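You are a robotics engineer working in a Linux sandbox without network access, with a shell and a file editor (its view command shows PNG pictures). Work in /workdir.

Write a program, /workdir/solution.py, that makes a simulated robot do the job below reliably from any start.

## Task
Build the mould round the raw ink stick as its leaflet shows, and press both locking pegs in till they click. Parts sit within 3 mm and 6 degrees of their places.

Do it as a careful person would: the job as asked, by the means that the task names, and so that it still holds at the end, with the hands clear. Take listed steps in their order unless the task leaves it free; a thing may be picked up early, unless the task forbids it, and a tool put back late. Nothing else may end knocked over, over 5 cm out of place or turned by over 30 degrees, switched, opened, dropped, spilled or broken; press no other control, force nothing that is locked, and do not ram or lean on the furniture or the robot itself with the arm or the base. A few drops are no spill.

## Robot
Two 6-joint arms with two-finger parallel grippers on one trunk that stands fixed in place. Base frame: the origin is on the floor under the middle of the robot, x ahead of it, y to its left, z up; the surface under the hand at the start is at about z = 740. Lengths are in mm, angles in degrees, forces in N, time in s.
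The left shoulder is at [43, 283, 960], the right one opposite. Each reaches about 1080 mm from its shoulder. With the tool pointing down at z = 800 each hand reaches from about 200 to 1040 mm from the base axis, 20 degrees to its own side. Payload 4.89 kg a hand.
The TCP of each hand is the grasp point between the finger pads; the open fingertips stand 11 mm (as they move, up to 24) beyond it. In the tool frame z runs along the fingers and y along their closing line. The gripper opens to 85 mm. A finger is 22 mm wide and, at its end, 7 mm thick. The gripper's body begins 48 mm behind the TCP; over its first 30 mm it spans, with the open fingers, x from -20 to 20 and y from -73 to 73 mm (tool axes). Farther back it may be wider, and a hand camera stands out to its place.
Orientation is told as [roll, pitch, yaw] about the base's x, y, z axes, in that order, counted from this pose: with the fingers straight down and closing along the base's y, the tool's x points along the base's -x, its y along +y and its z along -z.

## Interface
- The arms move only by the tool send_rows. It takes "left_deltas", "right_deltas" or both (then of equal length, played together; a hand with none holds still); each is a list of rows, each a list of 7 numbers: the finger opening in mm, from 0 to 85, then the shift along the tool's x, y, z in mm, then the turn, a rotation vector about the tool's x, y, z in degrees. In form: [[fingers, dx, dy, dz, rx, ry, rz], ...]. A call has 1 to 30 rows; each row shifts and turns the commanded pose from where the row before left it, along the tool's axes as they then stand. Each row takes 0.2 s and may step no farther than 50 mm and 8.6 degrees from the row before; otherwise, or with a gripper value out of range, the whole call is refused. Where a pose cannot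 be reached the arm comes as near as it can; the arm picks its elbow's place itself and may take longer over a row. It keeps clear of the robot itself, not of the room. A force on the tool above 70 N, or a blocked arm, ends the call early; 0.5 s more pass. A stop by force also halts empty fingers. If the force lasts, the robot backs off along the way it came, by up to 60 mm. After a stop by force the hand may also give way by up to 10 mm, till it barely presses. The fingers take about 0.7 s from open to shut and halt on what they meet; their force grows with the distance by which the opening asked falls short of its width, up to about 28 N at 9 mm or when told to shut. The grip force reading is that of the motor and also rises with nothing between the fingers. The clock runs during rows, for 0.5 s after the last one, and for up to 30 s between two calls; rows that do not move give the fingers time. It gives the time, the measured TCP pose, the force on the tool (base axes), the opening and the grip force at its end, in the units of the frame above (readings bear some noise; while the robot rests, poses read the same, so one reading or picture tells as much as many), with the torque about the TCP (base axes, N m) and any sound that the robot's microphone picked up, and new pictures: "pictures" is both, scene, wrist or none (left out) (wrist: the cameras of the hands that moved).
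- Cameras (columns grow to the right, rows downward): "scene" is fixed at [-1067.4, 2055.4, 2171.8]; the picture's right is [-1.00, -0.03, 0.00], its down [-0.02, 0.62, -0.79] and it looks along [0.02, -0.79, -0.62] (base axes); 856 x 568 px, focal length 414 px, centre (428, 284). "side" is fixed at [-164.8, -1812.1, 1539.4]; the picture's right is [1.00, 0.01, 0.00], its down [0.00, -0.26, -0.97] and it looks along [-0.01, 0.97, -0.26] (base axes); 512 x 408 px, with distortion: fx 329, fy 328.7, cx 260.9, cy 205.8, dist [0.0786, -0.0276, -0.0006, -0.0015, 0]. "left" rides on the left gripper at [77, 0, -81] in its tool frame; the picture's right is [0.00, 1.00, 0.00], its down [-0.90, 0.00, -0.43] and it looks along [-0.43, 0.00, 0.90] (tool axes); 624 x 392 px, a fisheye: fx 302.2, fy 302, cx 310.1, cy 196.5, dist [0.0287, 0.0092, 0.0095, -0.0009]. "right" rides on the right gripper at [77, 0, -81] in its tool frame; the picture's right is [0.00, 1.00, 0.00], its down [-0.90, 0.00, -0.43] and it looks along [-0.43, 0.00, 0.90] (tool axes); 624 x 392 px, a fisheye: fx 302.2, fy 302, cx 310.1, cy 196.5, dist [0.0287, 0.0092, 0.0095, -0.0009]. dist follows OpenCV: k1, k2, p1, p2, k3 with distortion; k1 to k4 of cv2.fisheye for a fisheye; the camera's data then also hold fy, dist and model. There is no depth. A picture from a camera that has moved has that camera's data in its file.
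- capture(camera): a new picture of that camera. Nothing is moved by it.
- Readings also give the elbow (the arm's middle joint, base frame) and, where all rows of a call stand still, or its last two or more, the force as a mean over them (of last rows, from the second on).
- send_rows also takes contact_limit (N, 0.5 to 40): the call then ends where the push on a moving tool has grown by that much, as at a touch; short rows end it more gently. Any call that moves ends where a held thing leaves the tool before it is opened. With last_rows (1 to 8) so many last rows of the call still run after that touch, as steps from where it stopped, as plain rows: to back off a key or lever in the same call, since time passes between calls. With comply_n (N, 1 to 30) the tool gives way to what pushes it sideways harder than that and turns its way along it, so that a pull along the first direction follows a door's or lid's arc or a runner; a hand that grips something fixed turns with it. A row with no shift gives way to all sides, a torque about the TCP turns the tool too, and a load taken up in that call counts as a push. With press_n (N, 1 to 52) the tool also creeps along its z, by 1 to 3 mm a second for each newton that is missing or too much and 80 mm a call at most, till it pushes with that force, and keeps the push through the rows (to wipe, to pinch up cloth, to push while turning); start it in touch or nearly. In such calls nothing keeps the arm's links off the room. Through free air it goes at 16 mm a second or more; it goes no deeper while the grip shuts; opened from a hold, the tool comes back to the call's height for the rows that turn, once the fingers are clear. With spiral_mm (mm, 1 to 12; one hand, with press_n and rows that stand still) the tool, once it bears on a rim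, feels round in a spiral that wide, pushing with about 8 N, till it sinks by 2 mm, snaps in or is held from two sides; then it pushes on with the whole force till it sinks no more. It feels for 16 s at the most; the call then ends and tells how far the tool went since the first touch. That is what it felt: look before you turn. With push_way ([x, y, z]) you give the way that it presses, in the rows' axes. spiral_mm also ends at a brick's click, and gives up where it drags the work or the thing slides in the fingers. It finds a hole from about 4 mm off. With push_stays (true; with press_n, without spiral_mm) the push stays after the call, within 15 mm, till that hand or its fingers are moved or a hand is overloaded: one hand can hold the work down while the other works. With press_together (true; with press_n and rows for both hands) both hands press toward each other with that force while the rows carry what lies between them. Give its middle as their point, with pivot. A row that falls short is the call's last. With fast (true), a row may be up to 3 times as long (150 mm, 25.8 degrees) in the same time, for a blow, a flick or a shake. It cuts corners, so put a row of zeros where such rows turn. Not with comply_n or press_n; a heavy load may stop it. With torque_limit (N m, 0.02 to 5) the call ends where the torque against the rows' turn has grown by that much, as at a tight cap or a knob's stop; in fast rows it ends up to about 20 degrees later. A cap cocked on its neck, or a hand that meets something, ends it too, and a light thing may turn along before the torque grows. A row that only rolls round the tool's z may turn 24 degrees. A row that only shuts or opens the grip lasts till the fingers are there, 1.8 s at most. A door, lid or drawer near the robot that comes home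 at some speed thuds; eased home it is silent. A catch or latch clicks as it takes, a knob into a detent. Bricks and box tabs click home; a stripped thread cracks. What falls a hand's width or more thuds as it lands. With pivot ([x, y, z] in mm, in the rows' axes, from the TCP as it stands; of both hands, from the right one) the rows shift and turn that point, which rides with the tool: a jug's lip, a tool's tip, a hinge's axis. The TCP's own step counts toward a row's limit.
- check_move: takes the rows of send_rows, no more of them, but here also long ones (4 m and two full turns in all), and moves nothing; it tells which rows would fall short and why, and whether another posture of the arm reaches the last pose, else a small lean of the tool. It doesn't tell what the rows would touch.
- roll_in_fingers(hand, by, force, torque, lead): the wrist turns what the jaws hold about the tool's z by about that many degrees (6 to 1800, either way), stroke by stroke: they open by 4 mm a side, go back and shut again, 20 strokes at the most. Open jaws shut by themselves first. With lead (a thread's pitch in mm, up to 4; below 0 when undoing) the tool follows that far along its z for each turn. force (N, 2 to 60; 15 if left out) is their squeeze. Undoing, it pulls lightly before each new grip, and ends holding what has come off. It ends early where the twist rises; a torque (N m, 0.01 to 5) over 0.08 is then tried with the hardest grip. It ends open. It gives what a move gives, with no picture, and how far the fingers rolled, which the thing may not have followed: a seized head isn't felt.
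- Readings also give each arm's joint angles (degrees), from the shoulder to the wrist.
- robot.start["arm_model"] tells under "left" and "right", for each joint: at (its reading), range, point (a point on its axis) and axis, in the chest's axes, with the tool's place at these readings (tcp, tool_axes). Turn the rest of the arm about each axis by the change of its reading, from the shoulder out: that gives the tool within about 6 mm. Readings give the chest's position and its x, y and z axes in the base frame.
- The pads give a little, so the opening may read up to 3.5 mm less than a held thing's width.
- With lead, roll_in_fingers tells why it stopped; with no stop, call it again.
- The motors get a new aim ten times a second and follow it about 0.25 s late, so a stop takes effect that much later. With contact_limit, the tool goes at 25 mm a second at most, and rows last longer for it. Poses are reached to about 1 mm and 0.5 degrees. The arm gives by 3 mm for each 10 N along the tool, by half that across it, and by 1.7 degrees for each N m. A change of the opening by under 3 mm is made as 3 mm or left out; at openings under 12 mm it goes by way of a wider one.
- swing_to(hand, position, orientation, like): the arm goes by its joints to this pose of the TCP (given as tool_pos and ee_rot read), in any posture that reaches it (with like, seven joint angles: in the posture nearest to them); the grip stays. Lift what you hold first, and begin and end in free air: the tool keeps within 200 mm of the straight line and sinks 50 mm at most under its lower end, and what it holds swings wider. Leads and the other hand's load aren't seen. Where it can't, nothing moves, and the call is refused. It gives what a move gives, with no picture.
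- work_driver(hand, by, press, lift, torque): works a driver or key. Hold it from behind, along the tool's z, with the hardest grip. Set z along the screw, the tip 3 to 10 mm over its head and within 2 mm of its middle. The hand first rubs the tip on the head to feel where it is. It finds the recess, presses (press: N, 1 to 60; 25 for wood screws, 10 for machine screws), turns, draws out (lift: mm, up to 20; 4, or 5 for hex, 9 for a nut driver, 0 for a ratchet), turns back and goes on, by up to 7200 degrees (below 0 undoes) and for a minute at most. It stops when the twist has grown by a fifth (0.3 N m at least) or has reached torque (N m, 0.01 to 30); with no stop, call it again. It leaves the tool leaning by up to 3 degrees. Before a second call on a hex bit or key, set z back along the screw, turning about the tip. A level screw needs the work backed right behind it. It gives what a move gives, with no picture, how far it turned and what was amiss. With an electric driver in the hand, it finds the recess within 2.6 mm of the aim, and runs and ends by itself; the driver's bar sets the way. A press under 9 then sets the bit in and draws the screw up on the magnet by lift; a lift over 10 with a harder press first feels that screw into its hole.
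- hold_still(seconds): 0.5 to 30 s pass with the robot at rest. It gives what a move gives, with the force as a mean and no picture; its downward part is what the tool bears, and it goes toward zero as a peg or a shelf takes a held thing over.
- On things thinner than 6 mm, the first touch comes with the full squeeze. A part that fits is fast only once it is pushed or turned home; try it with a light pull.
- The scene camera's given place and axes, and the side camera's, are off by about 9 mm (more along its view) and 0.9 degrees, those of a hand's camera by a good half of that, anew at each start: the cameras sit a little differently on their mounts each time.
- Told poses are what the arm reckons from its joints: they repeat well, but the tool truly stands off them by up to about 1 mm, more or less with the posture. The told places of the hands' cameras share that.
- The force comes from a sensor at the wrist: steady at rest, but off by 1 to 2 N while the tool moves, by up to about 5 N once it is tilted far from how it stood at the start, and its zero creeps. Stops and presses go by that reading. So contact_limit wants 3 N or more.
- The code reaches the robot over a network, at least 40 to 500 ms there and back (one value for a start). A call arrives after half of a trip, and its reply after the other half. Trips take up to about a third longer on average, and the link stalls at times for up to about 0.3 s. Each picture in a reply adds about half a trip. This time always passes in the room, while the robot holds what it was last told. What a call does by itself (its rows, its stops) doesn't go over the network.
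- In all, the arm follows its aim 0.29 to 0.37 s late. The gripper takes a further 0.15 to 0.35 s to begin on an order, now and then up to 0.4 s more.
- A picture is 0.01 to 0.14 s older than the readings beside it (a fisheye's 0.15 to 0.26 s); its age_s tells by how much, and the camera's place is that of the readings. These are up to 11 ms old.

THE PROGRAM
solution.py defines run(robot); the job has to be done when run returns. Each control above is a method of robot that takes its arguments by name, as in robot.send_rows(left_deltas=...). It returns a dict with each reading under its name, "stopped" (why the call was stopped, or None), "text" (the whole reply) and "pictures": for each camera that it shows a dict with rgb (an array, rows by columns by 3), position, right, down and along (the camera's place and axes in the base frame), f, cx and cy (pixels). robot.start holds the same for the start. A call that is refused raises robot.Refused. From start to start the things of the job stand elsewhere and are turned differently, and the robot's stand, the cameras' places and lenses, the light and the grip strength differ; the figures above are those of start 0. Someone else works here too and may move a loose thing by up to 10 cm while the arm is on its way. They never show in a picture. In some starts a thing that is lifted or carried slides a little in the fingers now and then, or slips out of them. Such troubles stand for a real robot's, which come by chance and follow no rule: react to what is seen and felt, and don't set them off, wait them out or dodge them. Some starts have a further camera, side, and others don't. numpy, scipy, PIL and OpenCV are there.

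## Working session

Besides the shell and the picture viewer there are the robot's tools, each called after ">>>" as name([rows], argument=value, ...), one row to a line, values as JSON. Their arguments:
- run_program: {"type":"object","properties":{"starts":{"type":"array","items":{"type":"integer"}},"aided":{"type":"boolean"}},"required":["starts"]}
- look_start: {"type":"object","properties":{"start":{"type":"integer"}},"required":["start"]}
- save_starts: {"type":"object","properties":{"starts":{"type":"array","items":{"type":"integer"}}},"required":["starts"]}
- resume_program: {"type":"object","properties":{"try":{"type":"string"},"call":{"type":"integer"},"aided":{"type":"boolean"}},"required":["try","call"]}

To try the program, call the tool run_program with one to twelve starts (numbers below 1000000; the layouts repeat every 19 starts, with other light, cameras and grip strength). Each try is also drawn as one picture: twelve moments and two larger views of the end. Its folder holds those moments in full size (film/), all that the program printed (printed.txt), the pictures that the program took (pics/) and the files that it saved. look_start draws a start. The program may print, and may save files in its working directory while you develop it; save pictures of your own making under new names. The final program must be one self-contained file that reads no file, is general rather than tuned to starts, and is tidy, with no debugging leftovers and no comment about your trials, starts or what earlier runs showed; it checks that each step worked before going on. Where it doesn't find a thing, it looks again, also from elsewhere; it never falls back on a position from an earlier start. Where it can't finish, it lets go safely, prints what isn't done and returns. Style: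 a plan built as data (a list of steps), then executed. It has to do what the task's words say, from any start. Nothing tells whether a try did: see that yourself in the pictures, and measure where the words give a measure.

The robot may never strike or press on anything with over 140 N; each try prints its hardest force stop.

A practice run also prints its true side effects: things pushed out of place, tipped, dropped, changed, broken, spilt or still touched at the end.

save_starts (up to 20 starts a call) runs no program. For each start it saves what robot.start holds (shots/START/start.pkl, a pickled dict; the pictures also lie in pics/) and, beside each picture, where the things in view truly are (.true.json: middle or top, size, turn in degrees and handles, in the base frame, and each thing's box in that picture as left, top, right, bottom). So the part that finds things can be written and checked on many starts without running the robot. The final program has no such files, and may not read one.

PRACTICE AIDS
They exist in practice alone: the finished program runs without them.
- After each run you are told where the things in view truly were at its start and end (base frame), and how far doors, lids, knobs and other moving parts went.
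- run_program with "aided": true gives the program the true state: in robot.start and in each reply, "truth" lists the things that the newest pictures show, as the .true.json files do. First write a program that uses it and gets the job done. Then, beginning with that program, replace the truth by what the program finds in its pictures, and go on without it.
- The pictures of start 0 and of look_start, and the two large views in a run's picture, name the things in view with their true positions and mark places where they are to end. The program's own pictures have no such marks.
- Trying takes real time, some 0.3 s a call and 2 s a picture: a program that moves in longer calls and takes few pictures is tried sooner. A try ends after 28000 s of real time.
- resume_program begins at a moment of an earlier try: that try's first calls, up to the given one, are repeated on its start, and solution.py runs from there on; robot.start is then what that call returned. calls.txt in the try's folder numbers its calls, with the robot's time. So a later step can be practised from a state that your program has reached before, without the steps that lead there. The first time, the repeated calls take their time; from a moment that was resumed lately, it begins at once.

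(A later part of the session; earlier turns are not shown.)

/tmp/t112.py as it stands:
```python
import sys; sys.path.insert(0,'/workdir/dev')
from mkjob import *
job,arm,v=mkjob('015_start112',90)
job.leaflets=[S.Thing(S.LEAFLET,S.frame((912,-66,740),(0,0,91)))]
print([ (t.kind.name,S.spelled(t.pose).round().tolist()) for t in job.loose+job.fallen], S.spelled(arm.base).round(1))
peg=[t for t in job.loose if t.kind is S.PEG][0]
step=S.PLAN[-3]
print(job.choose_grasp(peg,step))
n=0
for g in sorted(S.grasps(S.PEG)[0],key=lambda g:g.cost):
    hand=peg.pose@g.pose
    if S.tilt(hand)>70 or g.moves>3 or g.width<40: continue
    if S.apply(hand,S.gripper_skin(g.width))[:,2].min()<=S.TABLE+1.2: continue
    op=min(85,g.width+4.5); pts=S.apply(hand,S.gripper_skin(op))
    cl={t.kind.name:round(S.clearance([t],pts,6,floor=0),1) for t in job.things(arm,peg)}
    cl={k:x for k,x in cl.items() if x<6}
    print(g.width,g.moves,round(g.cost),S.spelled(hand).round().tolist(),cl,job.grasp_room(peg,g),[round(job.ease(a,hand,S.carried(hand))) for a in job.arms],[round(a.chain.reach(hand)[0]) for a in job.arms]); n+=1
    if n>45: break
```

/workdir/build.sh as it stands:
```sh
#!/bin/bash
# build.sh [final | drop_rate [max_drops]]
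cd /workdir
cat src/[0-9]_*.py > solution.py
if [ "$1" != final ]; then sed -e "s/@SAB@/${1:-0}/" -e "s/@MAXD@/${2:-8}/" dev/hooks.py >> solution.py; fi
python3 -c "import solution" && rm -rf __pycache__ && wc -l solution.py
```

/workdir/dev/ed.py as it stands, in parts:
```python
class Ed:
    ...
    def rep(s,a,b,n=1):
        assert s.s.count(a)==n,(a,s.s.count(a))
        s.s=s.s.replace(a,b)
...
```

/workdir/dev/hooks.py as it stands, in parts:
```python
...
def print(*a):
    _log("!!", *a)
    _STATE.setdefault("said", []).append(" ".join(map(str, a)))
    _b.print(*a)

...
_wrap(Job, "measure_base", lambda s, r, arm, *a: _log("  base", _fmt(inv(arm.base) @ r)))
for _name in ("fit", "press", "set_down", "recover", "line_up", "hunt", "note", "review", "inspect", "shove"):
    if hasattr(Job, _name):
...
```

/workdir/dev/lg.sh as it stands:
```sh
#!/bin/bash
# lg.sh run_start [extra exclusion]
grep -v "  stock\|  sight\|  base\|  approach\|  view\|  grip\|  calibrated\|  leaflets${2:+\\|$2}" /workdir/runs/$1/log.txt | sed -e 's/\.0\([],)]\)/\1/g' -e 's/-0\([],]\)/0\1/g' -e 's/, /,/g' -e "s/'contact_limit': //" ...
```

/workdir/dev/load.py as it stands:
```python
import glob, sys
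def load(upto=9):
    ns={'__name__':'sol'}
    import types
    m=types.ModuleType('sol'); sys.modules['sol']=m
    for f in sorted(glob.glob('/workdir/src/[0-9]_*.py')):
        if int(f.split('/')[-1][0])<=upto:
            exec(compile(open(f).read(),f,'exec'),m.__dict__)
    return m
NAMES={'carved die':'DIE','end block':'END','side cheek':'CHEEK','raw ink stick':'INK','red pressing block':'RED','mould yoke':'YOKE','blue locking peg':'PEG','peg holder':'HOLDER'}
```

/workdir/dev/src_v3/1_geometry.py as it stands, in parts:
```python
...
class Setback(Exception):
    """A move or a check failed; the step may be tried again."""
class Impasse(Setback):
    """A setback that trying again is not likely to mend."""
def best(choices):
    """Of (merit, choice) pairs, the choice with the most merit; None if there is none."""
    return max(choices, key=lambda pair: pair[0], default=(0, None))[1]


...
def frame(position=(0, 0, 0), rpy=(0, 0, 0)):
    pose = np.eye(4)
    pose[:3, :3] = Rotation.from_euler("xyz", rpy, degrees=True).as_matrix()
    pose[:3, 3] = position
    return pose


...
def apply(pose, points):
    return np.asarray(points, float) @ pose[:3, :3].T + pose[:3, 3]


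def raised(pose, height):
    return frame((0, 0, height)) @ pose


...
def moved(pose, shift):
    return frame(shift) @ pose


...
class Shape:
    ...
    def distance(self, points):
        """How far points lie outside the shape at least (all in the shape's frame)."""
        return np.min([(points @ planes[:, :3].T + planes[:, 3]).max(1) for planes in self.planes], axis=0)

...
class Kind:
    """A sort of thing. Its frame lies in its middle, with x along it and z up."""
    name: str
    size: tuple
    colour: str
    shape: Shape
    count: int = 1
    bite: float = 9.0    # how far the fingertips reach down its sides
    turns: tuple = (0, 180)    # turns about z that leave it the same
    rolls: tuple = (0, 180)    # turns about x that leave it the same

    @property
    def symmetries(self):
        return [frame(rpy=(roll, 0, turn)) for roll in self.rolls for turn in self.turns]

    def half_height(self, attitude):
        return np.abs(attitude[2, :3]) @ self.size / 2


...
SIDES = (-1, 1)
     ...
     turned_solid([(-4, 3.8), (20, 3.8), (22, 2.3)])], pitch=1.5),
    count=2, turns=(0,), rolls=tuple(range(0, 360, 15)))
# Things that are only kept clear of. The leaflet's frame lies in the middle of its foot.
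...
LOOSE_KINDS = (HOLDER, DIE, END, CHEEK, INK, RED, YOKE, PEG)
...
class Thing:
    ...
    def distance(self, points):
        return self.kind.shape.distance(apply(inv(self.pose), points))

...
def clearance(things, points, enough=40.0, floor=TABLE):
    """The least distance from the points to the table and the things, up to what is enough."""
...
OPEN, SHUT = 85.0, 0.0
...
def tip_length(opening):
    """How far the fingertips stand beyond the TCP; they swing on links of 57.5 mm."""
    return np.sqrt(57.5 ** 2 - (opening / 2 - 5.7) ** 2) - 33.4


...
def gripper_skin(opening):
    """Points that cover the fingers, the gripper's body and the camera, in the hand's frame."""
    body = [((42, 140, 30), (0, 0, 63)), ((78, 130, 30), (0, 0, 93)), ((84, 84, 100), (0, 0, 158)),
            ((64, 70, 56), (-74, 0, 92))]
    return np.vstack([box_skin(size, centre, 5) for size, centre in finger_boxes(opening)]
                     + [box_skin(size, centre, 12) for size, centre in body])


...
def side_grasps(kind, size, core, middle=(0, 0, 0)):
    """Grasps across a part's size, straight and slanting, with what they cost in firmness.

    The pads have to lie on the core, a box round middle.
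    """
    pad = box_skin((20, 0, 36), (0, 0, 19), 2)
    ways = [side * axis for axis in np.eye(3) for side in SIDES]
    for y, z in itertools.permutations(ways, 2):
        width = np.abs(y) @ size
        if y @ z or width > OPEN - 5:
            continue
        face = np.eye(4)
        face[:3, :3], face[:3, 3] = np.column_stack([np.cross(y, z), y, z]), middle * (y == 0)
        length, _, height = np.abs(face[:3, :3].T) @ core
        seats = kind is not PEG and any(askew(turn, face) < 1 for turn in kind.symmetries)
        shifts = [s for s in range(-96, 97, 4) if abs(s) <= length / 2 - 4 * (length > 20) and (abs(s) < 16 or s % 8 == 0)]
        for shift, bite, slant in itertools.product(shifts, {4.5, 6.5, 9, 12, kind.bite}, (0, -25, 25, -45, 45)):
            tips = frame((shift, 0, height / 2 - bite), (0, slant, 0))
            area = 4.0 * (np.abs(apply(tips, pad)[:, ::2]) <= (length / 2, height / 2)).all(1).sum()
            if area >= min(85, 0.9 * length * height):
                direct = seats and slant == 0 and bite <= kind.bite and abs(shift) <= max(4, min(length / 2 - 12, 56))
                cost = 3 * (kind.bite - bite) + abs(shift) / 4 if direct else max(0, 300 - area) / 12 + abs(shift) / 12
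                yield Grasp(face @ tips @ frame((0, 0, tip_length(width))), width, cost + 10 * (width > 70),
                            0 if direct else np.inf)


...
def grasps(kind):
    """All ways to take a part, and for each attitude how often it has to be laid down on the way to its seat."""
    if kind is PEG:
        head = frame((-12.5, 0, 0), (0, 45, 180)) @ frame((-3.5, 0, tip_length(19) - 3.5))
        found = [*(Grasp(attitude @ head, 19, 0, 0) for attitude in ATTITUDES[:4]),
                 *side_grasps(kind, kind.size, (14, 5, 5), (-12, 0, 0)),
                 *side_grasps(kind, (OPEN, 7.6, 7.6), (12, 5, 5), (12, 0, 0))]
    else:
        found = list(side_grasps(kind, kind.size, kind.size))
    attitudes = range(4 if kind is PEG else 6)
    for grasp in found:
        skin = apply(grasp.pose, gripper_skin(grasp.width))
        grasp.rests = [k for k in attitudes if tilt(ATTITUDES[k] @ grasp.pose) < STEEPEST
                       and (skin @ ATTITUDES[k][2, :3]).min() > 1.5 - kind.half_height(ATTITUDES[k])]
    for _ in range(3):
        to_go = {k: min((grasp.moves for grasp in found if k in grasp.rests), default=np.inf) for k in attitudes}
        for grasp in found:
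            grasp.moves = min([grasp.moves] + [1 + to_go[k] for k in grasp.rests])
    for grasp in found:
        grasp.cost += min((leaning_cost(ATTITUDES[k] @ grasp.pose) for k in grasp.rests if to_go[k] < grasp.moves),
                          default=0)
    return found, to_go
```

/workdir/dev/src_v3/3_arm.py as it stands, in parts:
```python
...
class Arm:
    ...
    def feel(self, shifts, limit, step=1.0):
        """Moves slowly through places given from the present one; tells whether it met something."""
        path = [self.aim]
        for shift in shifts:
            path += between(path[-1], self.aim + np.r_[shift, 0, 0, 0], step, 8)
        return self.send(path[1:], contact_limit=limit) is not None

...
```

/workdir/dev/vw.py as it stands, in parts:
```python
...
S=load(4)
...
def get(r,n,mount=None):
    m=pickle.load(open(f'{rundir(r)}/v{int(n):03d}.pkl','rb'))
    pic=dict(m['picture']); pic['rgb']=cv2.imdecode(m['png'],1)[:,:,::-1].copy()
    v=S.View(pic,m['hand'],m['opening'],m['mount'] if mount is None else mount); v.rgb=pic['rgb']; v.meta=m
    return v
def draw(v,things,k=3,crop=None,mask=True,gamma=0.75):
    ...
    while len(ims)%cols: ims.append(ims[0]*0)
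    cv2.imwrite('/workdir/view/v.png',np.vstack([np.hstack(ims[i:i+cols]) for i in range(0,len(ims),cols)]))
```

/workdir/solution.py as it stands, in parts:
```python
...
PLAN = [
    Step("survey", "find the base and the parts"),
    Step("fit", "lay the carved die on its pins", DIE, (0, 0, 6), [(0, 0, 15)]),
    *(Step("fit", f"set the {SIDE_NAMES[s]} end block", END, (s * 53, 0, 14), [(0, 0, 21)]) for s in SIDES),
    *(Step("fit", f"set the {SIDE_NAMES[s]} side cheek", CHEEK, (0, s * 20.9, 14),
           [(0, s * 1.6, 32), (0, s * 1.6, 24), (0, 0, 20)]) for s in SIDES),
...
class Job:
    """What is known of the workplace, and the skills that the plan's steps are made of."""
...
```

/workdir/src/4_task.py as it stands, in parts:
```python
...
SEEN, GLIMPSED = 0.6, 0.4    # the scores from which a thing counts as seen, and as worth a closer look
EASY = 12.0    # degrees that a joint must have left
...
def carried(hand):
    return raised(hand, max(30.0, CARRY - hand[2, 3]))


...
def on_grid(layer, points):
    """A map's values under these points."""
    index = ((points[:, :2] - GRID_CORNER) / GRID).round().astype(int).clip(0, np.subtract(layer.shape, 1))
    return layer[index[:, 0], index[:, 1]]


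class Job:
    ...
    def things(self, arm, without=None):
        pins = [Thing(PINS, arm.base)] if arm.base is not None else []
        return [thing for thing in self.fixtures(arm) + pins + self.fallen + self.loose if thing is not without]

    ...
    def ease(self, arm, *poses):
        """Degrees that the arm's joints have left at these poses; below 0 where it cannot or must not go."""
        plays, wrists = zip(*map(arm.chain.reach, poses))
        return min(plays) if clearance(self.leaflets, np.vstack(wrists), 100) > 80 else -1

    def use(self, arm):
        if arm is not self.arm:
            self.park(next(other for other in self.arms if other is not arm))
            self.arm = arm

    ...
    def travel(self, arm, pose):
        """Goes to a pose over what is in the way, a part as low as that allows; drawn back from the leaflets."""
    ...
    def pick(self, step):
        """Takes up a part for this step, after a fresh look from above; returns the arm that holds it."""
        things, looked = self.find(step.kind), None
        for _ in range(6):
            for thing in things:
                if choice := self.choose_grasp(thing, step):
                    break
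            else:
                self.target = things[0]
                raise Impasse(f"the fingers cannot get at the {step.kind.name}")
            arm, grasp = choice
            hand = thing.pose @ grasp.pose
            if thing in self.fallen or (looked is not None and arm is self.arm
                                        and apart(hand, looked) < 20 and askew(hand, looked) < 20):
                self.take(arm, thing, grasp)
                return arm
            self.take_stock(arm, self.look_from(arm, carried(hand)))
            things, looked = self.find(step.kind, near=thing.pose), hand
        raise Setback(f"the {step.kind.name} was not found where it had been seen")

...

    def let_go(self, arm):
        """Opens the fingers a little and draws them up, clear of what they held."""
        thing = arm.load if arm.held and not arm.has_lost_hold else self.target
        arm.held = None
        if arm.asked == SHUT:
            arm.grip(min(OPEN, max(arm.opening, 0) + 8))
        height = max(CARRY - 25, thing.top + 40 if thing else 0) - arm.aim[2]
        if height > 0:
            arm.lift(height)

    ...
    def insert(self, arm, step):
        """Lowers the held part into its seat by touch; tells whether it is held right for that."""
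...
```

```bash
cd /workdir && python3 - <<'E'
import sys; sys.path.insert(0,'dev')
from ed import Ed
with Ed('src/1_geometry.py') as rep:
    rep('''        shifts = [s for s in range(-96, 97, 4) if abs(s) <= length / 2 - 4 * (length > 20) and (abs(s) < 16 or s % 8 == 0)]
''','''        shifts = {side * s for s in (0, 4, 7, 12, *range(16, 97, 8)) if s <= max(7, length / 2 - 4) for side in SIDES}
''')
with Ed('src/4_task.py') as rep:
    rep('''            else:
                self.target = things[0]
                raise Impasse(f"the fingers cannot get at the {step.kind.name}")
''','''            else:
                self.drag(things[0])
                raise Setback(f"the {step.kind.name} lay too close to other things and was drawn away")
''')
    rep('''    def let_go(self, arm):
''','''    def drag(self, thing):
        """Draws a part that cannot be grasped into the open, under the shut fingertips."""
        self.target, others = thing, self.things(self.arm, without=thing)
        body, top = apply(raised(thing.pose, 2), thing.kind.shape.points), apply(thing.pose, thing.kind.bulk)
        while thing.distance([top])[0] < 0:
            top[2] += 1
        choices = []
        for heading in range(0, 360, 30):
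            way = apply(frame(rpy=(0, 0, heading)), (35, 0, 0))
            rooms = np.array([np.min([other.distance(body + share * way) for other in others], axis=0)
                              for share in (0, 0.2, 0.5, 1)])
            if rooms.min() < min(0, rooms[0].min() - 1) or on_grid(self.outside, body + way).max() > 80:
                continue
            for arm, pitch, yaw in itertools.product(self.arms, (0, -20, 20), range(0, 360, 45)):
                hand = frame(top, (0, pitch, yaw)) @ frame((0, 0, tip_length(SHUT)))
                skin = apply(hand, gripper_skin(SHUT))
                if (clearance(others, np.vstack([skin, skin + way / 2, skin + way])) > 2
                        and self.ease(arm, hand, moved(hand, way), carried(hand)) > EASY):
                    choices.append((rooms[-1].clip(max=40).mean() - abs(pitch) / 10, (arm, hand, way)))
        if thing.score < SEEN or not choices:
            raise Impasse(f"the fingers cannot get at the {thing.kind.name}")
        arm, hand, way = best(choices)
        self.use(arm)
        arm.asked = SHUT
        self.travel(arm, raised(hand, 25))
        if arm.feel([(0, 0, -31)], limit=4):
            arm.feel([(0, 0, -2.5), way - (0, 0, 2.5)], limit=20, step=2)

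    def let_go(self, arm):
''')
with Ed('src/1_geometry.py') as rep:
    rep('''    rolls: tuple = (0, 180)    # turns about x that leave it the same
''','''    rolls: tuple = (0, 180)    # turns about x that leave it the same
    bulk: tuple = (0, 0, 0)    # the middle of its thickest part
''')
    rep("count=2, turns=(0,), rolls=tuple(range(0, 360, 15)))","count=2, turns=(0,), rolls=tuple(range(0, 360, 15)), bulk=(-12, 0, 0))")
    rep("*side_grasps(kind, kind.size, (14, 5, 5), (-12, 0, 0)),","*side_grasps(kind, kind.size, (14, 5, 5), kind.bulk),")
E
python3 /tmp/t112.py | sed 's/np.float64//g' | cut -c1-200 | head -12; python3 - <<'E'
import sys,time; sys.path.insert(0,'/workdir/dev')
from vw import *
for k in S.LOOSE_KINDS[1:]:
    t=time.time(); g,tg=S.grasps(k); print(k.name,len(g),tg,round(time.time()-t,1))
E
```

```text
[('peg holder', [665.0, -249.0, 756.0, 0.0, -0.0, 90.0]), ('locking peg', [855.0, -28.0, 750.0, 0.0, 0.0, -101.0]), ('yoke', [991.0, -275.0, 746.0, 0.0, -0.0, 173.0])] [ 7.961e+02 -5.110e+01  7.599e+0
(<sol.Arm object at 0x7f3607e68b90>, Grasp(pose=array([[ 0.        , -1.        ,  0.        ,  0.        ],
       [ 1.        ,  0.        ,  0.        ,  7.        ],
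       [ 0.        ,  0.        ,  1.        , 17.74127311],
       [ 0.        ,  0.        ,  0.        ,  1.        ]]), width=(44.0), cost=(22.916666666666664), moves=1, rests=[0]))
44.0 1 19 [855.0, -28.0, 765.0, 0.0, -0.0, -11.0] {'base': (-2.3)} (None, None) [-1, 25] [18, 34]
44.0 1 19 [855.0, -28.0, 765.0, 0.0, -0.0, 169.0] {'leaflet': (-0.2), 'base': (-2.3)} (None, None) [-1, 23] [5, 23]
44.0 1 19 [859.0, -29.0, 765.0, 0.0, -0.0, -11.0] {'base': (0.8)} ((1.1748986028643245), (53.0)) [-1, 23] [15, 32]
44.0 1 19 [851.0, -27.0, 765.0, 0.0, -0.0, -11.0] {'base': (-6.3)} (None, None) [4, 27] [21, 35]
44.0 1 19 [851.0, -27.0, 765.0, 0.0, -0.0, 169.0] {'leaflet': (3.0), 'base': (-6.3)} (None, None) [2, 24] [5, 24]
44.0 1 19 [859.0, -29.0, 765.0, 0.0, -0.0, 169.0] {'leaflet': (-3.4), 'base': (0.8)} (None, None) [-1, 23] [5, 23]
44.0 1 21 [855.0, -28.0, 769.0, 0.0, -0.0, -11.0] {'base': (-2.3)} (None, None) [-1, 25] [18, 33]
carved die 3520 {0: 0, 1: 2, 2: 1, 3: 1, 4: 1, 5: 1} 0.6
end block 2400 {0: 0, 1: 0, 2: 1, 3: 1, 4: 1, 5: 1} 0.4
side cheek 3808 {0: 0, 1: 0, 2: 2, 3: 2, 4: 1, 5: 1} 0.6
ink stick 3504 {0: 0, 1: 0, 2: 1, 3: 1, 4: 1, 5: 1} 0.6
pressing block 4552 {0: 0, 1: 0, 2: 1, 3: 1, 4: 1, 5: 1} 0.9
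yoke 5040 {0: 0, 1: 0, 2: 2, 3: 2, 4: 1, 5: 1} 0.8
locking peg 3156 {0: 0, 1: 0, 2: 0, 3: 0} 0.4
```

```bash
cd /workdir && sed -i 's/"inspect", "shove"/"inspect", "drag"/' dev/hooks.py && cat > dev/exp_drag.py <<'E'

_choose, _dragged = Job.choose_grasp, set()
def _choose2(self, thing, step, most=3):
    if step not in _dragged and most == 3:
        return None
    return _choose(self, thing, step, most)
Job.choose_grasp = _choose2
_drag = Job.drag
def _drag2(self, thing):
    _dragged.add(next(s for s in PLAN if s not in self.done))
    _drag(self, thing)
Job.drag = _drag2
E
./build.sh 0 && cat dev/exp_drag.py >> solution.py
```

```text
1775 solution.py
```

>>> run_program(starts=[36])

```text
start 36: the program ran to its end; ended at 1634 s after 516 calls; force stops 0; side effects: none; picture: runs/016_start36/film.png
truly, at the start (base frame, mm): carved die middle [932.0, 219.0, 746.0], turned -167.0 degrees; end block middle [662.0, 82.0, 754.0], turned 43.0 degrees; side cheek middle [870.0, -121.0, 754.0], turned 94.0 degrees; end block middle [593.0, 102.0, 754.0], turned 146.0 degrees; side cheek middle [820.0, -344.0, 754.0], turned 176.0 degrees; raw ink stick middle [674.0, 166.0, 746.0], turned 92.0 degrees; red pressing block middle [799.0, 141.0, 749.0], turned -121.0 degrees; mould yoke middle [645.0, -32.0, 746.0], turned -134.0 degrees; blue locking peg middle [856.0, -27.0, 749.0], turned -11.0 degrees; blue locking peg middle [812.0, -204.0, 749.0], turned -152.0 degrees; brass brush cap middle [720.0, 435.0, 761.0], turned -90.0 degrees; cork stopper middle [797.0, 437.0, 751.0], turned -90.0 degrees; pocket brush middle [639.0, 485.0, 752.0], turned 0.0 degrees; brush rest middle [640.0, 500.0, 746.0], turned -90.0 degrees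; white mixing dish middle [720.0, 512.0, 749.0], turned -90.0 degrees; teal water pot middle [797.0, 515.0, 761.0], turned -90.0 degrees
truly, at the end (base frame, mm): carved die middle [797.0, -50.0, 766.0], turned 90.0 degrees; side cheek middle [776.0, -50.0, 774.0], turned 90.0 degrees; side cheek middle [818.0, -50.0, 774.0], turned 90.0 degrees; raw ink stick middle [797.0, -50.0, 778.0], turned 90.0 degrees; red pressing block middle [798.0, -50.0, 793.0], turned -90.0 degrees; mould yoke middle [797.0, -50.0, 809.0], turned 90.0 degrees; blue locking peg middle [797.0, -133.0, 811.0], turned -152.0 degrees; pocket brush middle [639.0, 485.0, 752.0], turned 0.0 degrees; brush rest middle [640.0, 500.0, 746.0], turned -90.0 degrees; blue-bound cane middle [625.0, -755.0, 755.0], turned -179.0 degrees; brass brush cap middle [720.0, 435.0, 761.0], turned -90.0 degrees; white mixing dish middle [720.0, 512.0, 749.0], turned -90.0 degrees; white-bound cane middle [671.0, -755.0, 755.0], turned -179.0 degrees
lay the carved die on its pins: the carved die lay too close to other things and was drawn away
set the first end block: the end block lay too close to other things and was drawn away
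set the second end block: the end block lay too close to other things and was drawn away
set the first side cheek: the side cheek lay too close to other things and was drawn away
set the second side cheek: the side cheek lay too close to other things and was drawn away
put in the ink stick: the ink stick lay too close to other things and was drawn away
put in the pressing block: the pressing block lay too close to other things and was drawn away
lay the yoke on the posts: the yoke lay too close to other things and was drawn away
stick the first peg in: the locking peg lay too close to other things and was drawn away
stick the first peg in: the locking peg slipped from the fingers
stick the second peg in: the fingers cannot get at the locking peg
stick the second peg in: the locking peg does not go in
```

```bash
cd /workdir && dev/lg.sh 016_start36 "hyp\|reviewed\|held\|taken\|line_up" | grep -A5 "> drag" | grep -v "recover\|^!!\|^--\|hunt" | cut -c1-190; dev/lg.sh 016_start36 "reviewed" | tail -52 | cut -c1-200
```

```text
> drag [carved die:0.94@[930.7,222.5,746,0,0,12.9]]
  send t=161.2 {4} -> stopped in row 30 (left hand): the force on the tool changed by as muc [] at [930.8,222.3,776,0.1,0.2,-90.1] aimz 776.0 F [0.4,0.1,1.4] open 0.0
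  send t=166.0 {20} -> None [] at [949,251.7,775.8,0.1,0,-90.1] aimz 773.5 F [-1.1,-2.4,8.2] open 0.0
> drag [end block:0.93@[660.9,81.3,753.9,0,0,43.2]]
  send t=266.8 {4} -> stopped in row 30 (left hand): the force on the tool changed by as muc [] at [661,81.5,791.9,-0.2,-0.1,0] aimz 791.9 F [0.5,-0.2,1.1] open 0.0
  send t=271.6 {20} -> None [] at [644.4,51.8,792.1,-0.1,-0.3,0] aimz 789.4 F [1.1,2.3,6.4] open 0.0
> drag [end block:0.97@[645.7,52.8,754,0,0,43.9]]
  send t=375.0 {4} -> stopped in row 29 (left hand): the force on the tool changed by as muc [] at [645.6,52.5,791.9,0.2,-0.1,0.1] aimz 791.9 F [-0.3,-0.1,1.5] open 0.0
  send t=379.8 {20} -> None [] at [628.5,81.7,791.8,0,-0.3,0.1] aimz 789.4 F [1.6,-2.8,6.9] open 0.0
> drag [side cheek:0.95@[820.1,-342,753.9,0,0,176.3]]
  send t=494.0 {4} -> stopped in row 29 (right hand): the force on the tool changed by as mu [] at [820.7,-342.7,791.8,0,-0.1,-0.1] aimz 791.8 F [0.7,0.4,1.4] open 0.0
  send t=498.8 {20} -> None [] at [854.1,-342.9,791.8,0,-0.1,-0.1] aimz 789.3 F [-1.8,0.3,5.2] open 0.0
> drag [side cheek:0.98@[869.1,-119.2,754.1,0,0,94.5]]
  send t=599.5 {4} -> stopped in row 30 (right hand): the force on the tool changed by as mu [] at [869.2,-119.4,791.9,0.2,0.1,-0.2] aimz 791.9 F [0,0.1,1.3] open 0.0
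  send t=604.3 {20} -> None [] at [869.2,-151.8,791.7,0.3,-0.1,-0.2] aimz 789.4 F [-0.4,2.1,4.7] open 0.0
> drag [ink stick:1.00@[671.5,168.7,746,0,0,92.1]]
  send t=735.4 {4} -> stopped in row 30 (left hand): the force on the tool changed by as muc [] at [671.2,167.7,775.8,-0.2,0,-0.2] aimz 775.8 F [0.3,-0.5,1.4] open 0.0
  send t=740.2 {20} -> None [] at [704.9,167.4,775.8,-0.2,0,-0.2] aimz 773.3 F [-2.9,-1.6,8.4] open 0.0
> drag [pressing block:0.99@[798.8,140.7,748.8,0,0,59.5]]
  send t=834.9 {4} -> stopped in row 30 (left hand): the force on the tool changed by as muc [] at [799.4,140.5,782,-0.1,-0.1,0] aimz 782.0 F [0.1,0,0.9] open 0.0
  send t=839.7 {20} -> None [] at [817,170.8,782,-0.2,-0.1,0] aimz 779.5 F [0,-2.3,4] open 0.0
> drag [yoke:0.94@[645,-32.2,745.8,0,0,46.1]]
  send t=948.7 {4} -> stopped in row 30 (left hand): the force on the tool changed by as muc [] at [645.1,-32.8,775.9,-0.1,-0.3,0] aimz 775.9 F [0.6,-0.7,1.7] open 0.0
  send t=953.5 {20} -> None [] at [627.6,-2.8,775.9,-0.3,-0.3,0.1] aimz 773.4 F [1.5,-3.1,7] open 0.0
> drag [locking peg:0.83@[855,-25.4,749.5,0,0,-99.7]]
  send t=1076.7 {4} -> stopped in row 28 (right hand): the force on the tool changed by as mu [] at [855.8,-13.9,782.4,0.1,0.3,0] aimz 782.4 F [1.1,0.5,0.8] open 0.0
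  send t=1081.5 {20} -> None [] at [873.7,-44.6,779.5,0.1,0.3,0] aimz 779.9 F [0.4,0.1,0.4] open 0.0
> drag [locking peg:0.68@[688.4,537.4,749.5,0,0,-69]]
  located locking peg:0.15@[811.9,520.3,778.7,79.5,6.4,35.6] in [130,131,132,133,134] (1s) TRUE []
> fit [stick the second peg in]
  hyp ['0.62 [-3.3,0,-38.5,0.1,45,-179.8]','0.43 [-3.2,-0.1,-38.6,0.1,45,-179.7]','0.27 [-2.2,-0.1,-39.7,0.2,48.6,-179.7]']
  held locking peg:1.00@[-3.3,0,-38.5,0.1,45,-179.8]
  hyp ['0.62 [-3.3,0.2,-38.5,0.1,45,-179.7]','0.13 [-6.5,0.3,-34.7,0.1,45,-179.7]','0.19 [-6.2,0.3,-34.8,0.1,37.2,-179.8]']
  held locking peg:1.00@[-3.3,0.2,-38.5,0.1,45,-179.7]
  send t=1441.7 {10} -> stopped in row 14 (right hand): the force on the tool changed by as mu [] at [768.6,34.4,864.7,0.3,-45.5,-0.4] aimz 864.7 F [-1.3,-0.9,4.3] open 18.4
> line_up [right,stick the second peg in,[0,-2.5]]
  hyp ['0.57 [-3.2,0,-38.4,0.2,45,-179.7]','0.39 [-3.3,0,-38.1,0.2,45,-179.6]','0.19 [-2.4,0,-38.9,0.2,48.9,-179.6]']
  held locking peg:1.00@[-3.2,0,-38.4,0.2,45,-179.7]
  hyp ['0.63 [-3,-0.2,-38.4,0.2,45,-179.6]','0.13 [-6.8,-0.1,-33.8,0.2,45,-179.6]','0.18 [-6.4,-0.1,-33.8,0.1,41,-179.7]']
  held locking peg:1.00@[-3,-0.2,-38.4,0.2,45,-179.6]
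  send t=1457.1 {10} -> stopped in row 15 (right hand): the force on the tool changed by as mu [] at [773.3,34,865,0.5,-45.3,-0.7] aimz 865.0 F [-0.9,-1.2,4.6] open 18.4
> line_up [right,stick the second peg in,[2.5,0]]
  hyp ['0.63 [-3,0,-38.4,0.2,45,-179.6]','0.39 [-2.2,0,-39.7,0.2,45,-179.6]','0.22 [-1.7,0.1,-39.5,0.3,50.7,-179.5]']
  held locking peg:1.00@[-3,0,-38.4,0.2,45,-179.6]
  hyp ['0.65 [-3.1,0,-38.4,0.2,45,-179.6]','0.33 [-4.4,0,-36.6,0.2,45,-179.6]','0.20 [-6.4,0.1,-34.2,0.1,37.6,-179.7]']
  held locking peg:1.00@[-3.1,0,-38.4,0.2,45,-179.6]
  send t=1472.3 {10} -> stopped in row 14 (right hand): the force on the tool changed by as mu [] at [771.1,36.7,864.7,0.5,-45.3,-0.2] aimz 864.7 F [-0.5,-0.4,4.1] open 18.4
> line_up [right,stick the second peg in,[-2.5,0]]
  hyp ['0.63 [-2.8,0,-38.3,0.2,45,-179.6]','0.39 [-3.3,0,-37.3,0.2,45,-179.6]','0.25 [-1.2,0,-39.9,0.3,50.7,-179.5]']
  held locking peg:1.00@[-2.8,0,-38.3,0.2,45,-179.6]
  hyp ['0.65 [-2.5,0,-38.3,0.2,45,-179.5]','0.42 [-3.4,0,-37,0.2,45,-179.5]','0.20 [-6.2,0.1,-33.4,0.1,37.5,-179.6]']
  held locking peg:1.00@[-2.5,0,-38.3,0.2,45,-179.5]
  send t=1485.2 {10} -> stopped in row 15 (right hand): the force on the tool changed by as mu [] at [770.2,31.9,864.5,0.7,-45.3,-0.3] aimz 864.5 F [0.1,-0.3,4.5] open 18.4
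!! stick the second peg in: the locking peg does not go in
> recover [stick the second peg in]
> set_down [right,stick the second peg in]
  hyp ['0.57 [-2.5,-0.5,-38.2,0.2,45,-179.6]','0.19 [-4.1,-0.7,-36,0.2,45,-179.6]','0.06 [-7.2,-0.9,-32.1,0.2,40.9,-179.5]']
  held locking peg:1.00@[-2.5,-0.5,-38.2,0.2,45,-179.6]
  send t=1502.8 {5} -> None [] at [646.4,-85.4,773.2,-0.3,44.6,-120.4] aimz 773.0 F [2.7,-0.3,2.6] open 18.4
> note [locking peg:1.00@[660,-60,749.5,0,0,60]]
> hunt [locking peg:1.00@[795.4,32.2,871.8,-124,89.8,56.2]]
  located locking peg:0.13@[924.2,-88,785.1,176.1,0.6,90.8] in [155,156,157,158,159] (3s) TRUE []
> re [[155,156,157,158,159]]
> fit [stick the second peg in]
> take [right,locking peg:0.99@[659.7,-59.4,749.5,0,0,59.2],grasp(w19 m0 c0 [-24.5,0,17,0,45,180])]
  measure take locking peg:0.90@[659.1,-59,749.6,0,0,59.8] from [659.7,-59.4,749.5,0,0,59.2]
  send t=1556.5 {7} -> None [] at [646.9,-79.6,766.5,-0.2,44.9,-120.2] aimz 766.5 F [2.5,0.6,3] open 28.4
  hyp ['0.95 [-5.3,-1.7,-28.9,0.1,45,-179.8]','0.71 [-5.7,-1.8,-28.5,0.2,45,-179.7]','0.60 [-5.6,-1.8,-28.6,0.2,44.1,-179.7]']
  held locking peg:1.00@[-5.3,-1.7,-28.9,0.1,45,-179.8]
  taken locking peg:1.00@[-5.3,-1.7,-28.9,0.1,45,-179.8]
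> line_up [right,stick the second peg in,[0,0]]
  hyp ['0.82 [-5.6,-0.1,-29,0.1,45,-179.7]','0.63 [-5.3,0,-29.7,0.1,44.9,-179.7]','0.23 [2.9,-0.2,-38.8,0.3,58.3,-179.5]']
  held locking peg:1.00@[-5.6,-0.1,-29,0.1,45,-179.7]
  hyp ['0.76 [-5.8,-0.2,-29,0.2,44.9,-179.6]','0.61 [-5.6,-0.2,-29.6,0.2,44.9,-179.6]','0.50 [-5,-0.2,-30.3,0.2,41.5,-179.6]']
  held locking peg:1.00@[-5.8,-0.2,-29,0.2,44.9,-179.6]
  send t=1578.5 {10} -> None [] at [779.5,34.5,846.1,0.1,-45.4,-0.1] aimz 844.0 F [-0.7,-0.9,8] open 18.8
  measure fit locking peg:0.87@[796.5,34.8,822,179.3,89.2,-90.4] from [796.2,34.5,821.1,-77.7,90,12.5]
> press [press the second peg home]
  send t=1592.2 {4} -> stopped in row 18 (right hand): the force on the tool changed by as mu [] at [796.6,33.7,866.9,0.1,0,-0.1] aimz 866.9 F [1.7,-0.3,2.2] open 0.0
  send t=1599.0 {38} -> None ['heard: snap'] at [796.7,33.6,856.3,0.2,-0.6,-0.1] aimz 839.9 F [-2.2,-3.5,28.8] open 0.0
> inspect [check the finished mould]
> re [[166,167,168,169,170]]
```

View /workdir/runs/016_start36/film.png

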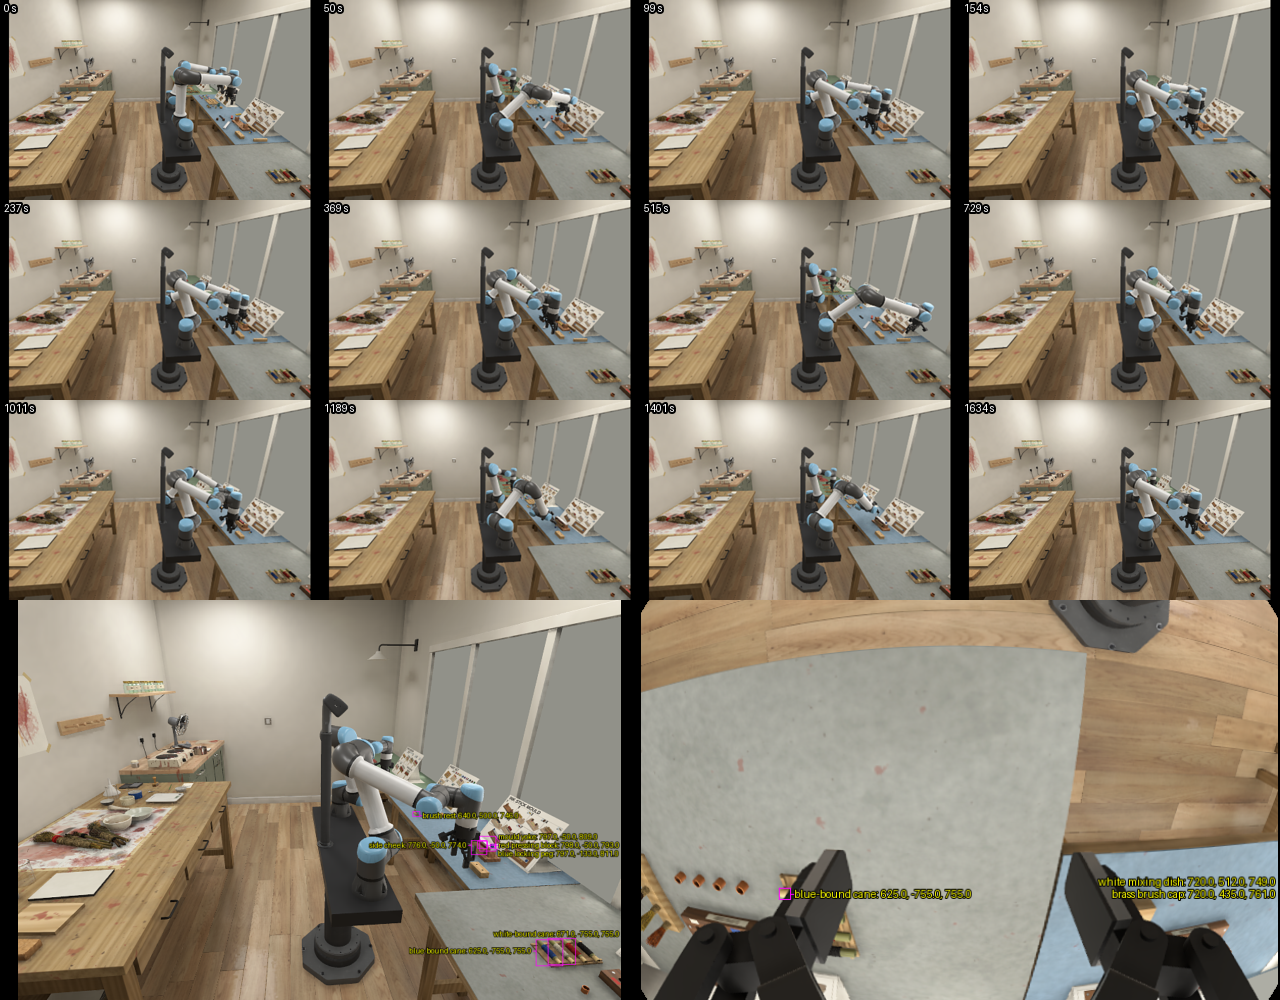

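```bash
cd /workdir && awk '/fit \[stick the first/{f=1} f' runs/016_start36/log.txt | grep -v "reviewed\|  base\|approach\|  grip" | sed -e 's/\.0\([],)]\)/\1/g' -e 's/, /,/g' | grep -v "view1[0-9][0-9] .*open 8[45]" | head -78 | cut -c1-250
```

```text
> fit [stick the first peg in]
> drag [locking peg:0.83@[855,-25.4,749.5,-0,0,-99.7]]
  send t=1076.7 {'contact_limit': 4} -> stopped in row 28 (right hand): the force on the tool changed by as mu [] at [855.8,-13.9,782.4,0.1,0.3,0] aimz 782.4 F [1.1,0.5,0.8] open 0.0
  send t=1081.5 {'contact_limit': 20} -> None [] at [873.7,-44.6,779.5,0.1,0.3,0] aimz 779.9 F [0.4,0.1,0.4] open 0.0
!! stick the first peg in: the locking peg lay too close to other things and was drawn away
> recover [stick the first peg in]
> hunt [locking peg:0.83@[855,-25.4,749.5,-0,0,-99.7]]
  stock ['peg holder:0.99@[667,-248,90]','locking peg:0.81@[854,-25,-102]','locking peg:0.76@[813,-203,-152]','locking peg:0.68@[688,537,-69]']
  located locking peg:0.62@[854.7,-25.1,750.2,-128.6,-2,-100.6] in [view109,view110,view111,view112] (2s) TRUE []
> note [locking peg:0.62@[854.7,-25.1,750.2,-128.6,-2,-100.6]]
> review [[view109,view110,view111,view112]]
  located pressing block:0.25@[796.1,-48.5,793.9,-0,0,90.2] in [view109,view110,view111,view112] (3s) TRUE []
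> fit [stick the first peg in]
  stock ['peg holder:0.98@[666,-248,90]','locking peg:0.93@[812,-203,-152]','locking peg:0.68@[688,537,-69]','locking peg:0.62@[855,-25,-101]']
> take [right,locking peg:0.93@[812.2,-202.8,749.5,-0,0,-151.8],grasp(w44.0 m1 c21 [0,0,19.7,0,-0,90])]
  view114 t=1127.0 right [812.3,-203.5,799.2,0.1,0.2,-61.7] open 52.8
  measure take locking peg:0.86@[811.9,-202.8,749.6,-0,-0,-152.1] from [812.2,-202.8,749.5,-0,0,-151.8]
  send t=1132.7 {'contact_limit': 7} -> None [] at [812.1,-202.4,769.9,0.1,0.2,-62.2] aimz 769.3 F [0.3,0,0] open 52.8
  view115 t=1137.1 right [812.4,-202.6,789.6,0.1,-0,-62.2] open 44.0
  hyp ['0.96 [0.2,-0.4,-20.4,0,0,-90.1]','0.74 [1.3,-0.3,-21.9,-0,0,-90.1]','0.62 [1.5,-0.3,-22.3,-4.2,0,-90.1]']
  held locking peg:1.00@[0.2,-0.4,-20.4,0,0,-90.1]
  taken locking peg:1.00@[0.2,-0.4,-20.4,0,0,-90.1]
> line_up [right,stick the first peg in,[0,0]]
> set_down [right,stick the first peg in]
  FOLLOW the locking peg slipped from the fingers from [812.2,-202.6,789.4,0,0,-62.1] to [629.6,-30.2,804.9,-0,0,90.1] at [702.7,-99,811.5,-0.2,0,29.5] doubt [0.24,0.24,0.24,0.05,0.05,0.05] joints [15.9,41.8,0,82.9,124.7,90.2,-13.7] F [1.7,-0.5,0.7] 
!! stick the first peg in: the locking peg slipped from the fingers
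> recover [stick the first peg in]
> hunt [locking peg:1.00@[703.1,-99.3,791.1,0,-0.2,-60.6]]
  stock ['peg holder:0.99@[667,-247,90]','locking peg:0.68@[688,537,-69]','locking peg:0.62@[855,-25,-101]']
  located locking peg:0.90@[716.5,-88.4,762.6,-48.5,-89.9,155.8] in [view116,view117,view118,view119,view120] (3s) TRUE []
> note [locking peg:0.90@[716.5,-88.4,762.6,-48.5,-89.9,155.8]]
> review [[view116,view117,view118,view119,view120]]
> fit [stick the first peg in]
> take [right,locking peg:0.90@[716.5,-88.4,762.6,-3.5,-89.9,155.8],grasp(w7.6 m1 c21 [23,0,-17,180,-45,0])]
  view121 t=1186.0 right [701.5,-80.5,815.4,0.2,-45.1,-28.1] open 16.4
  measure take locking peg:0.96@[716.3,-88.4,762.8,2.6,-89.9,149.6] from [716.5,-88.4,762.6,-3.5,-89.9,155.8]
  send t=1191.7 {'contact_limit': 7} -> None [] at [701.4,-80.5,785.4,0.2,-45.1,-28.1] aimz 785.7 F [-1.9,-0.4,2.1] open 16.4
  view122 t=1196.1 right [701.3,-80.6,805.2,0.2,-45.1,-28.1] open 8.0
  hyp ['0.97 [-4.4,-0,-27.9,180,-45,0.1]','0.73 [-3.8,-0,-29.3,180,-45,0.1]','0.55 [-3.4,-0,-29.8,180,-39.7,0.1]']
  held locking peg:1.00@[-4.4,-0,-27.9,180,-45,0.1]
  taken locking peg:1.00@[-4.4,-0,-27.9,180,-45,0.1]
> line_up [right,stick the first peg in,[0,0]]
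> set_down [right,stick the first peg in]
  view123 t=1204.3 right [660.2,-37.1,800.7,-0.2,45.1,89.7] open 8.0
  hyp ['0.98 [-4.1,0.8,-27.9,180,-45,0.1]','0.74 [-3.3,0.9,-29.3,180,-45,0]','0.61 [-3.2,0.9,-29.5,180,-43.7,0]']
  held locking peg:1.00@[-4.1,0.8,-27.9,180,-45,0.1]
  send t=1212.2 {'contact_limit': 5} -> None [] at [661,-37,766.2,-0.2,45.3,89.6] aimz 764.3 F [-1.1,-1.1,3.8] open 8.0
> note [locking peg:1.00@[660,-60,749.5,180,-0,90]]
  stock ['peg holder:0.99@[667,-247,90]','locking peg:0.90@[660,-61,89]','locking peg:0.68@[688,537,-69]','locking peg:0.62@[855,-25,-101]']
> take [right,locking peg:0.90@[660.2,-60.9,749.5,-0,0,89.1],grasp(w19 m0 c0 [-24.5,0,17,0,45,180])]
  view125 t=1231.3 right [660.4,-84.9,795.9,-0.2,44.9,-91] open 27.6
  measure take locking peg:0.90@[659.7,-60.9,749.5,-0,-0,89.4] from [660.2,-60.9,749.5,-0,0,89.1]
  send t=1237.0 {'contact_limit': 7} -> None [] at [659.4,-85.7,766.7,-0.2,44.9,-91] aimz 766.5 F [4.3,-0.1,0] open 27.6
  view126 t=1241.3 right [659.1,-85.7,786.2,-0.2,44.9,-91] open 18.8
  hyp ['0.90 [-5,-1.6,-29.9,0.1,45,-179.8]','0.68 [-4.9,-1.7,-30,0.2,45,-179.7]','0.53 [-4.6,-1.7,-30.6,0.2,43.6,-179.7]']
  held locking peg:1.00@[-5,-1.6,-29.9,0.1,45,-179.8]
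  taken locking peg:1.00@[-5,-1.6,-29.9,0.1,45,-179.8]
> line_up [right,stick the first peg in,[0,0]]
  view127 t=1248.5 right [779.1,-129.9,882.4,0.1,-45.1,-0] open 18.8
  hyp ['0.28 [-5.1,-0.9,-29.9,0.1,45,-179.9]','0.56 [-1.8,-0.3,-34.2,-0.1,45,180]','0.43 [-1.6,-0.3,-34.5,-0.1,43.9,180]']
  held locking peg:1.00@[-1.8,-0.3,-34.2,-0.1,45,180]
  view128 t=1251.9 right [773,-131.7,868,0.1,-45.1,-0] open 18.8
  hyp ['0.95 [-1.7,0,-34.1,-0.1,44.9,180]','0.68 [-1.6,0,-34.2,-0.1,44.9,180]','0.61 [-1.2,0,-34.8,-0.1,43.3,180]']
  held locking peg:1.00@[-1.7,0,-34.1,-0.1,44.9,180]
  send t=1258.4 {'contact_limit': 10} -> None [] at [773.4,-132,846.9,0.1,-45.4,0] aimz 845.1 F [-0.2,-0.7,6.6] open 18.8
  view129 t=1263.0 right [773.3,-131.9,883.6,0.1,-44.9,0] open 26.8
  measure fit locking peg:0.88@[795.6,-131.6,822.2,-129.3,89.5,-39] from [796.2,-131.8,821.2,-44.1,90,46.1]
> press [press the first peg home]
  send t=1271.5 {'contact_limit': 4} -> stopped in row 17 (right hand): the force on the tool changed by as mu [] at [796.6,-131.1,867.5,0.1,-0.1,0.2] aimz 867.5 F [0.7,-0.8,0.2] open 0.0
  send t=1278.3 {'contact_limit': 38} -> None ['heard: snap'] at [798.9,-131.6,856.3,0.3,-1,0.2] aimz 840.5 F [4.9,-0.4,27.2] open 0.0
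> fit [stick the second peg in]
> drag [locking peg:0.68@[688.4,537.4,749.5,0,0,-69]]
!! stick the second peg in: the fingers cannot get at the locking peg
> recover [stick the second peg in]
> hunt [locking peg:0.68@[688.4,537.4,749.5,0,0,-69]]
  stock ['peg holder:0.99@[667,-247,90]','locking peg:0.62@[855,-25,-101]']
  located locking peg:0.15@[811.9,520.3,778.7,79.5,6.4,35.6] in [view130,view131,view132,view133,view134] (1s) TRUE []
> fit [stick the second peg in]
```

```bash
cd /workdir && awk '/fit \[stick the second/{f++} f>=2' runs/016_start36/log.txt | grep -v "reviewed\|  base\|approach\|  grip\|stock" | sed -e 's/\.0\([],)]\)/\1/g' -e 's/, /,/g' | head -36 | cut -c1-200
```

```text
> fit [stick the second peg in]
  view135 t=1334.7 right [862,-27.1,885.6,-0,0.3,-10.7] open 85.2
> take [right,locking peg:0.87@[855,-25.9,749.5,0,-0,-101.9],grasp(w44.0 m1 c23 [0,7,19.7,0,-0,90])]
  view136 t=1340.7 right [861.4,-27.5,799.7,0,0,-11.7] open 53.2
  measure take locking peg:0.83@[854.8,-25.7,749.6,-0,-0,-100.2] from [855,-25.9,749.5,0,-0,-101.9]
  send t=1346.1 {'contact_limit': 7} -> None [] at [861.8,-26.7,770.3,0,0,-10.2] aimz 769.4 F [0.8,-1,1] open 53.2
  view137 t=1350.5 right [861.6,-26.9,789.8,0,0,-10.2] open 44.0
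  hyp ['0.70 [-7,0.2,-20.6,-0,0.1,-90.2]','0.65 [-5.3,0.3,-22.8,-0,0.1,-90.3]','0.49 [-5.3,0.3,-22.8,7.4,0.1,-90.3]']
  held locking peg:1.00@[-7,0.2,-20.6,-0,0.1,-90.2]
  taken locking peg:1.00@[-7,0.2,-20.6,-0,0.1,-90.2]
> line_up [right,stick the second peg in,[0,0]]
> set_down [right,stick the second peg in]
  view138 t=1358.5 right [660.1,-52.7,805.7,0.1,-0.1,89.9] open 44.0
  hyp ['0.72 [-5.9,1,-20.4,-0,0.1,-90.3]','0.66 [-4.3,1.1,-21.9,-0,0.2,-90.5]','0.54 [-4.8,1.1,-21.1,7.6,0.2,-90.5]']
  held locking peg:1.00@[-5.9,1,-20.4,-0,0.1,-90.3]
  send t=1366.3 {'contact_limit': 5} -> None [] at [661.5,-54,770.2,0.1,-0,90.3] aimz 768.0 F [0.5,-0.6,3.6] open 44.0
> note [locking peg:1.00@[660,-60,749.5,0,-0,0]]
  view139 t=1378.2 right [636,-60.6,885,-0.1,45.1,179.9] open 85.2
> take [right,locking peg:1.00@[659.8,-59.3,749.5,0,-0,-1.3],grasp(w19 m0 c0 [-24.5,0,17,0,45,180])]
  view140 t=1382.9 right [635.2,-59.1,796.7,-0.1,44.9,178.6] open 28.4
  measure take locking peg:0.96@[660,-59.7,749.5,0,-0,-1.4] from [659.8,-59.3,749.5,0,-0,-1.3]
  send t=1388.5 {'contact_limit': 7} -> None [] at [634.9,-59.4,766.7,-0.1,44.9,178.6] aimz 766.5 F [-1.2,-0.7,2.5] open 28.4
  view141 t=1392.9 right [635.4,-59.1,786.9,-0.1,44.9,178.5] open 18.4
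  hyp ['0.96 [-5.6,-0.2,-29.8,0,45,-180]','0.67 [-5.9,-0.2,-29,0,45,-180]','0.62 [-5.5,-0.2,-29.6,0,42.4,-180]']
  held locking peg:1.00@[-5.6,-0.2,-29.8,0,45,-180]
  taken locking peg:1.00@[-5.6,-0.2,-29.8,0,45,-180]
> line_up [right,stick the second peg in,[0,0]]
  view142 t=1402.7 right [779.5,34.1,883.1,0,-45.2,0.2] open 18.4
  hyp ['0.49 [-5.6,0.4,-29.8,0,45,-180]','0.52 [-3.1,0.3,-38.5,0,45,-179.9]','0.42 [-6.8,0.4,-33.6,0,36.8,-180]']
  held locking peg:1.00@[-3.1,0.3,-38.5,0,45,-179.9]
  view143 t=1406.4 right [770.9,33.8,871.6,0,-45.2,0.2] open 18.4
  hyp ['0.61 [-3.2,0.2,-38.5,0.1,45,-179.9]','0.24 [-5.9,0.2,-35.2,0.1,45,-179.8]','0.20 [-5.9,0.3,-34.9,0.1,41.3,-179.9]']
  held locking peg:1.00@[-3.2,0.2,-38.5,0.1,45,-179.9]
  send t=1411.0 {'contact_limit': 10} -> stopped in row 15 (right hand): the force on the tool changed by as mu [] at [770.8,34,864.9,0.2,-45.4,0] aimz 864.9 F [-0.3,-0.5,4.8] open 18.4
> line_up [right,stick the second peg in,[0,0]]
  view144 t=1415.6 right [771.4,34,887.3,0.2,-44.8,0] open 18.4
```

```bash
cd /workdir && cat > /tmp/t.py <<'E'
import sys; sys.path.insert(0,'/workdir/dev')
from vw import *
ims=[]
for n in (126,127,128,141,142,143):
    v=get('016_start36',n); m=v.meta
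    th=[(S.Thing(S.PEG,m['hand']@m['held'][1]),(0,255,0))]
    im=draw(v,th,k=6,crop=(262,185,362,295)); cv2.putText(im,str(n),(5,20),0,0.7,(0,0,255),2); ims.append(im)
cv2.imwrite('/workdir/view/v.png',np.vstack([np.hstack(ims[:3]),np.hstack(ims[3:])]))
E
python3 /tmp/t.py
```

```text
(no output)
```

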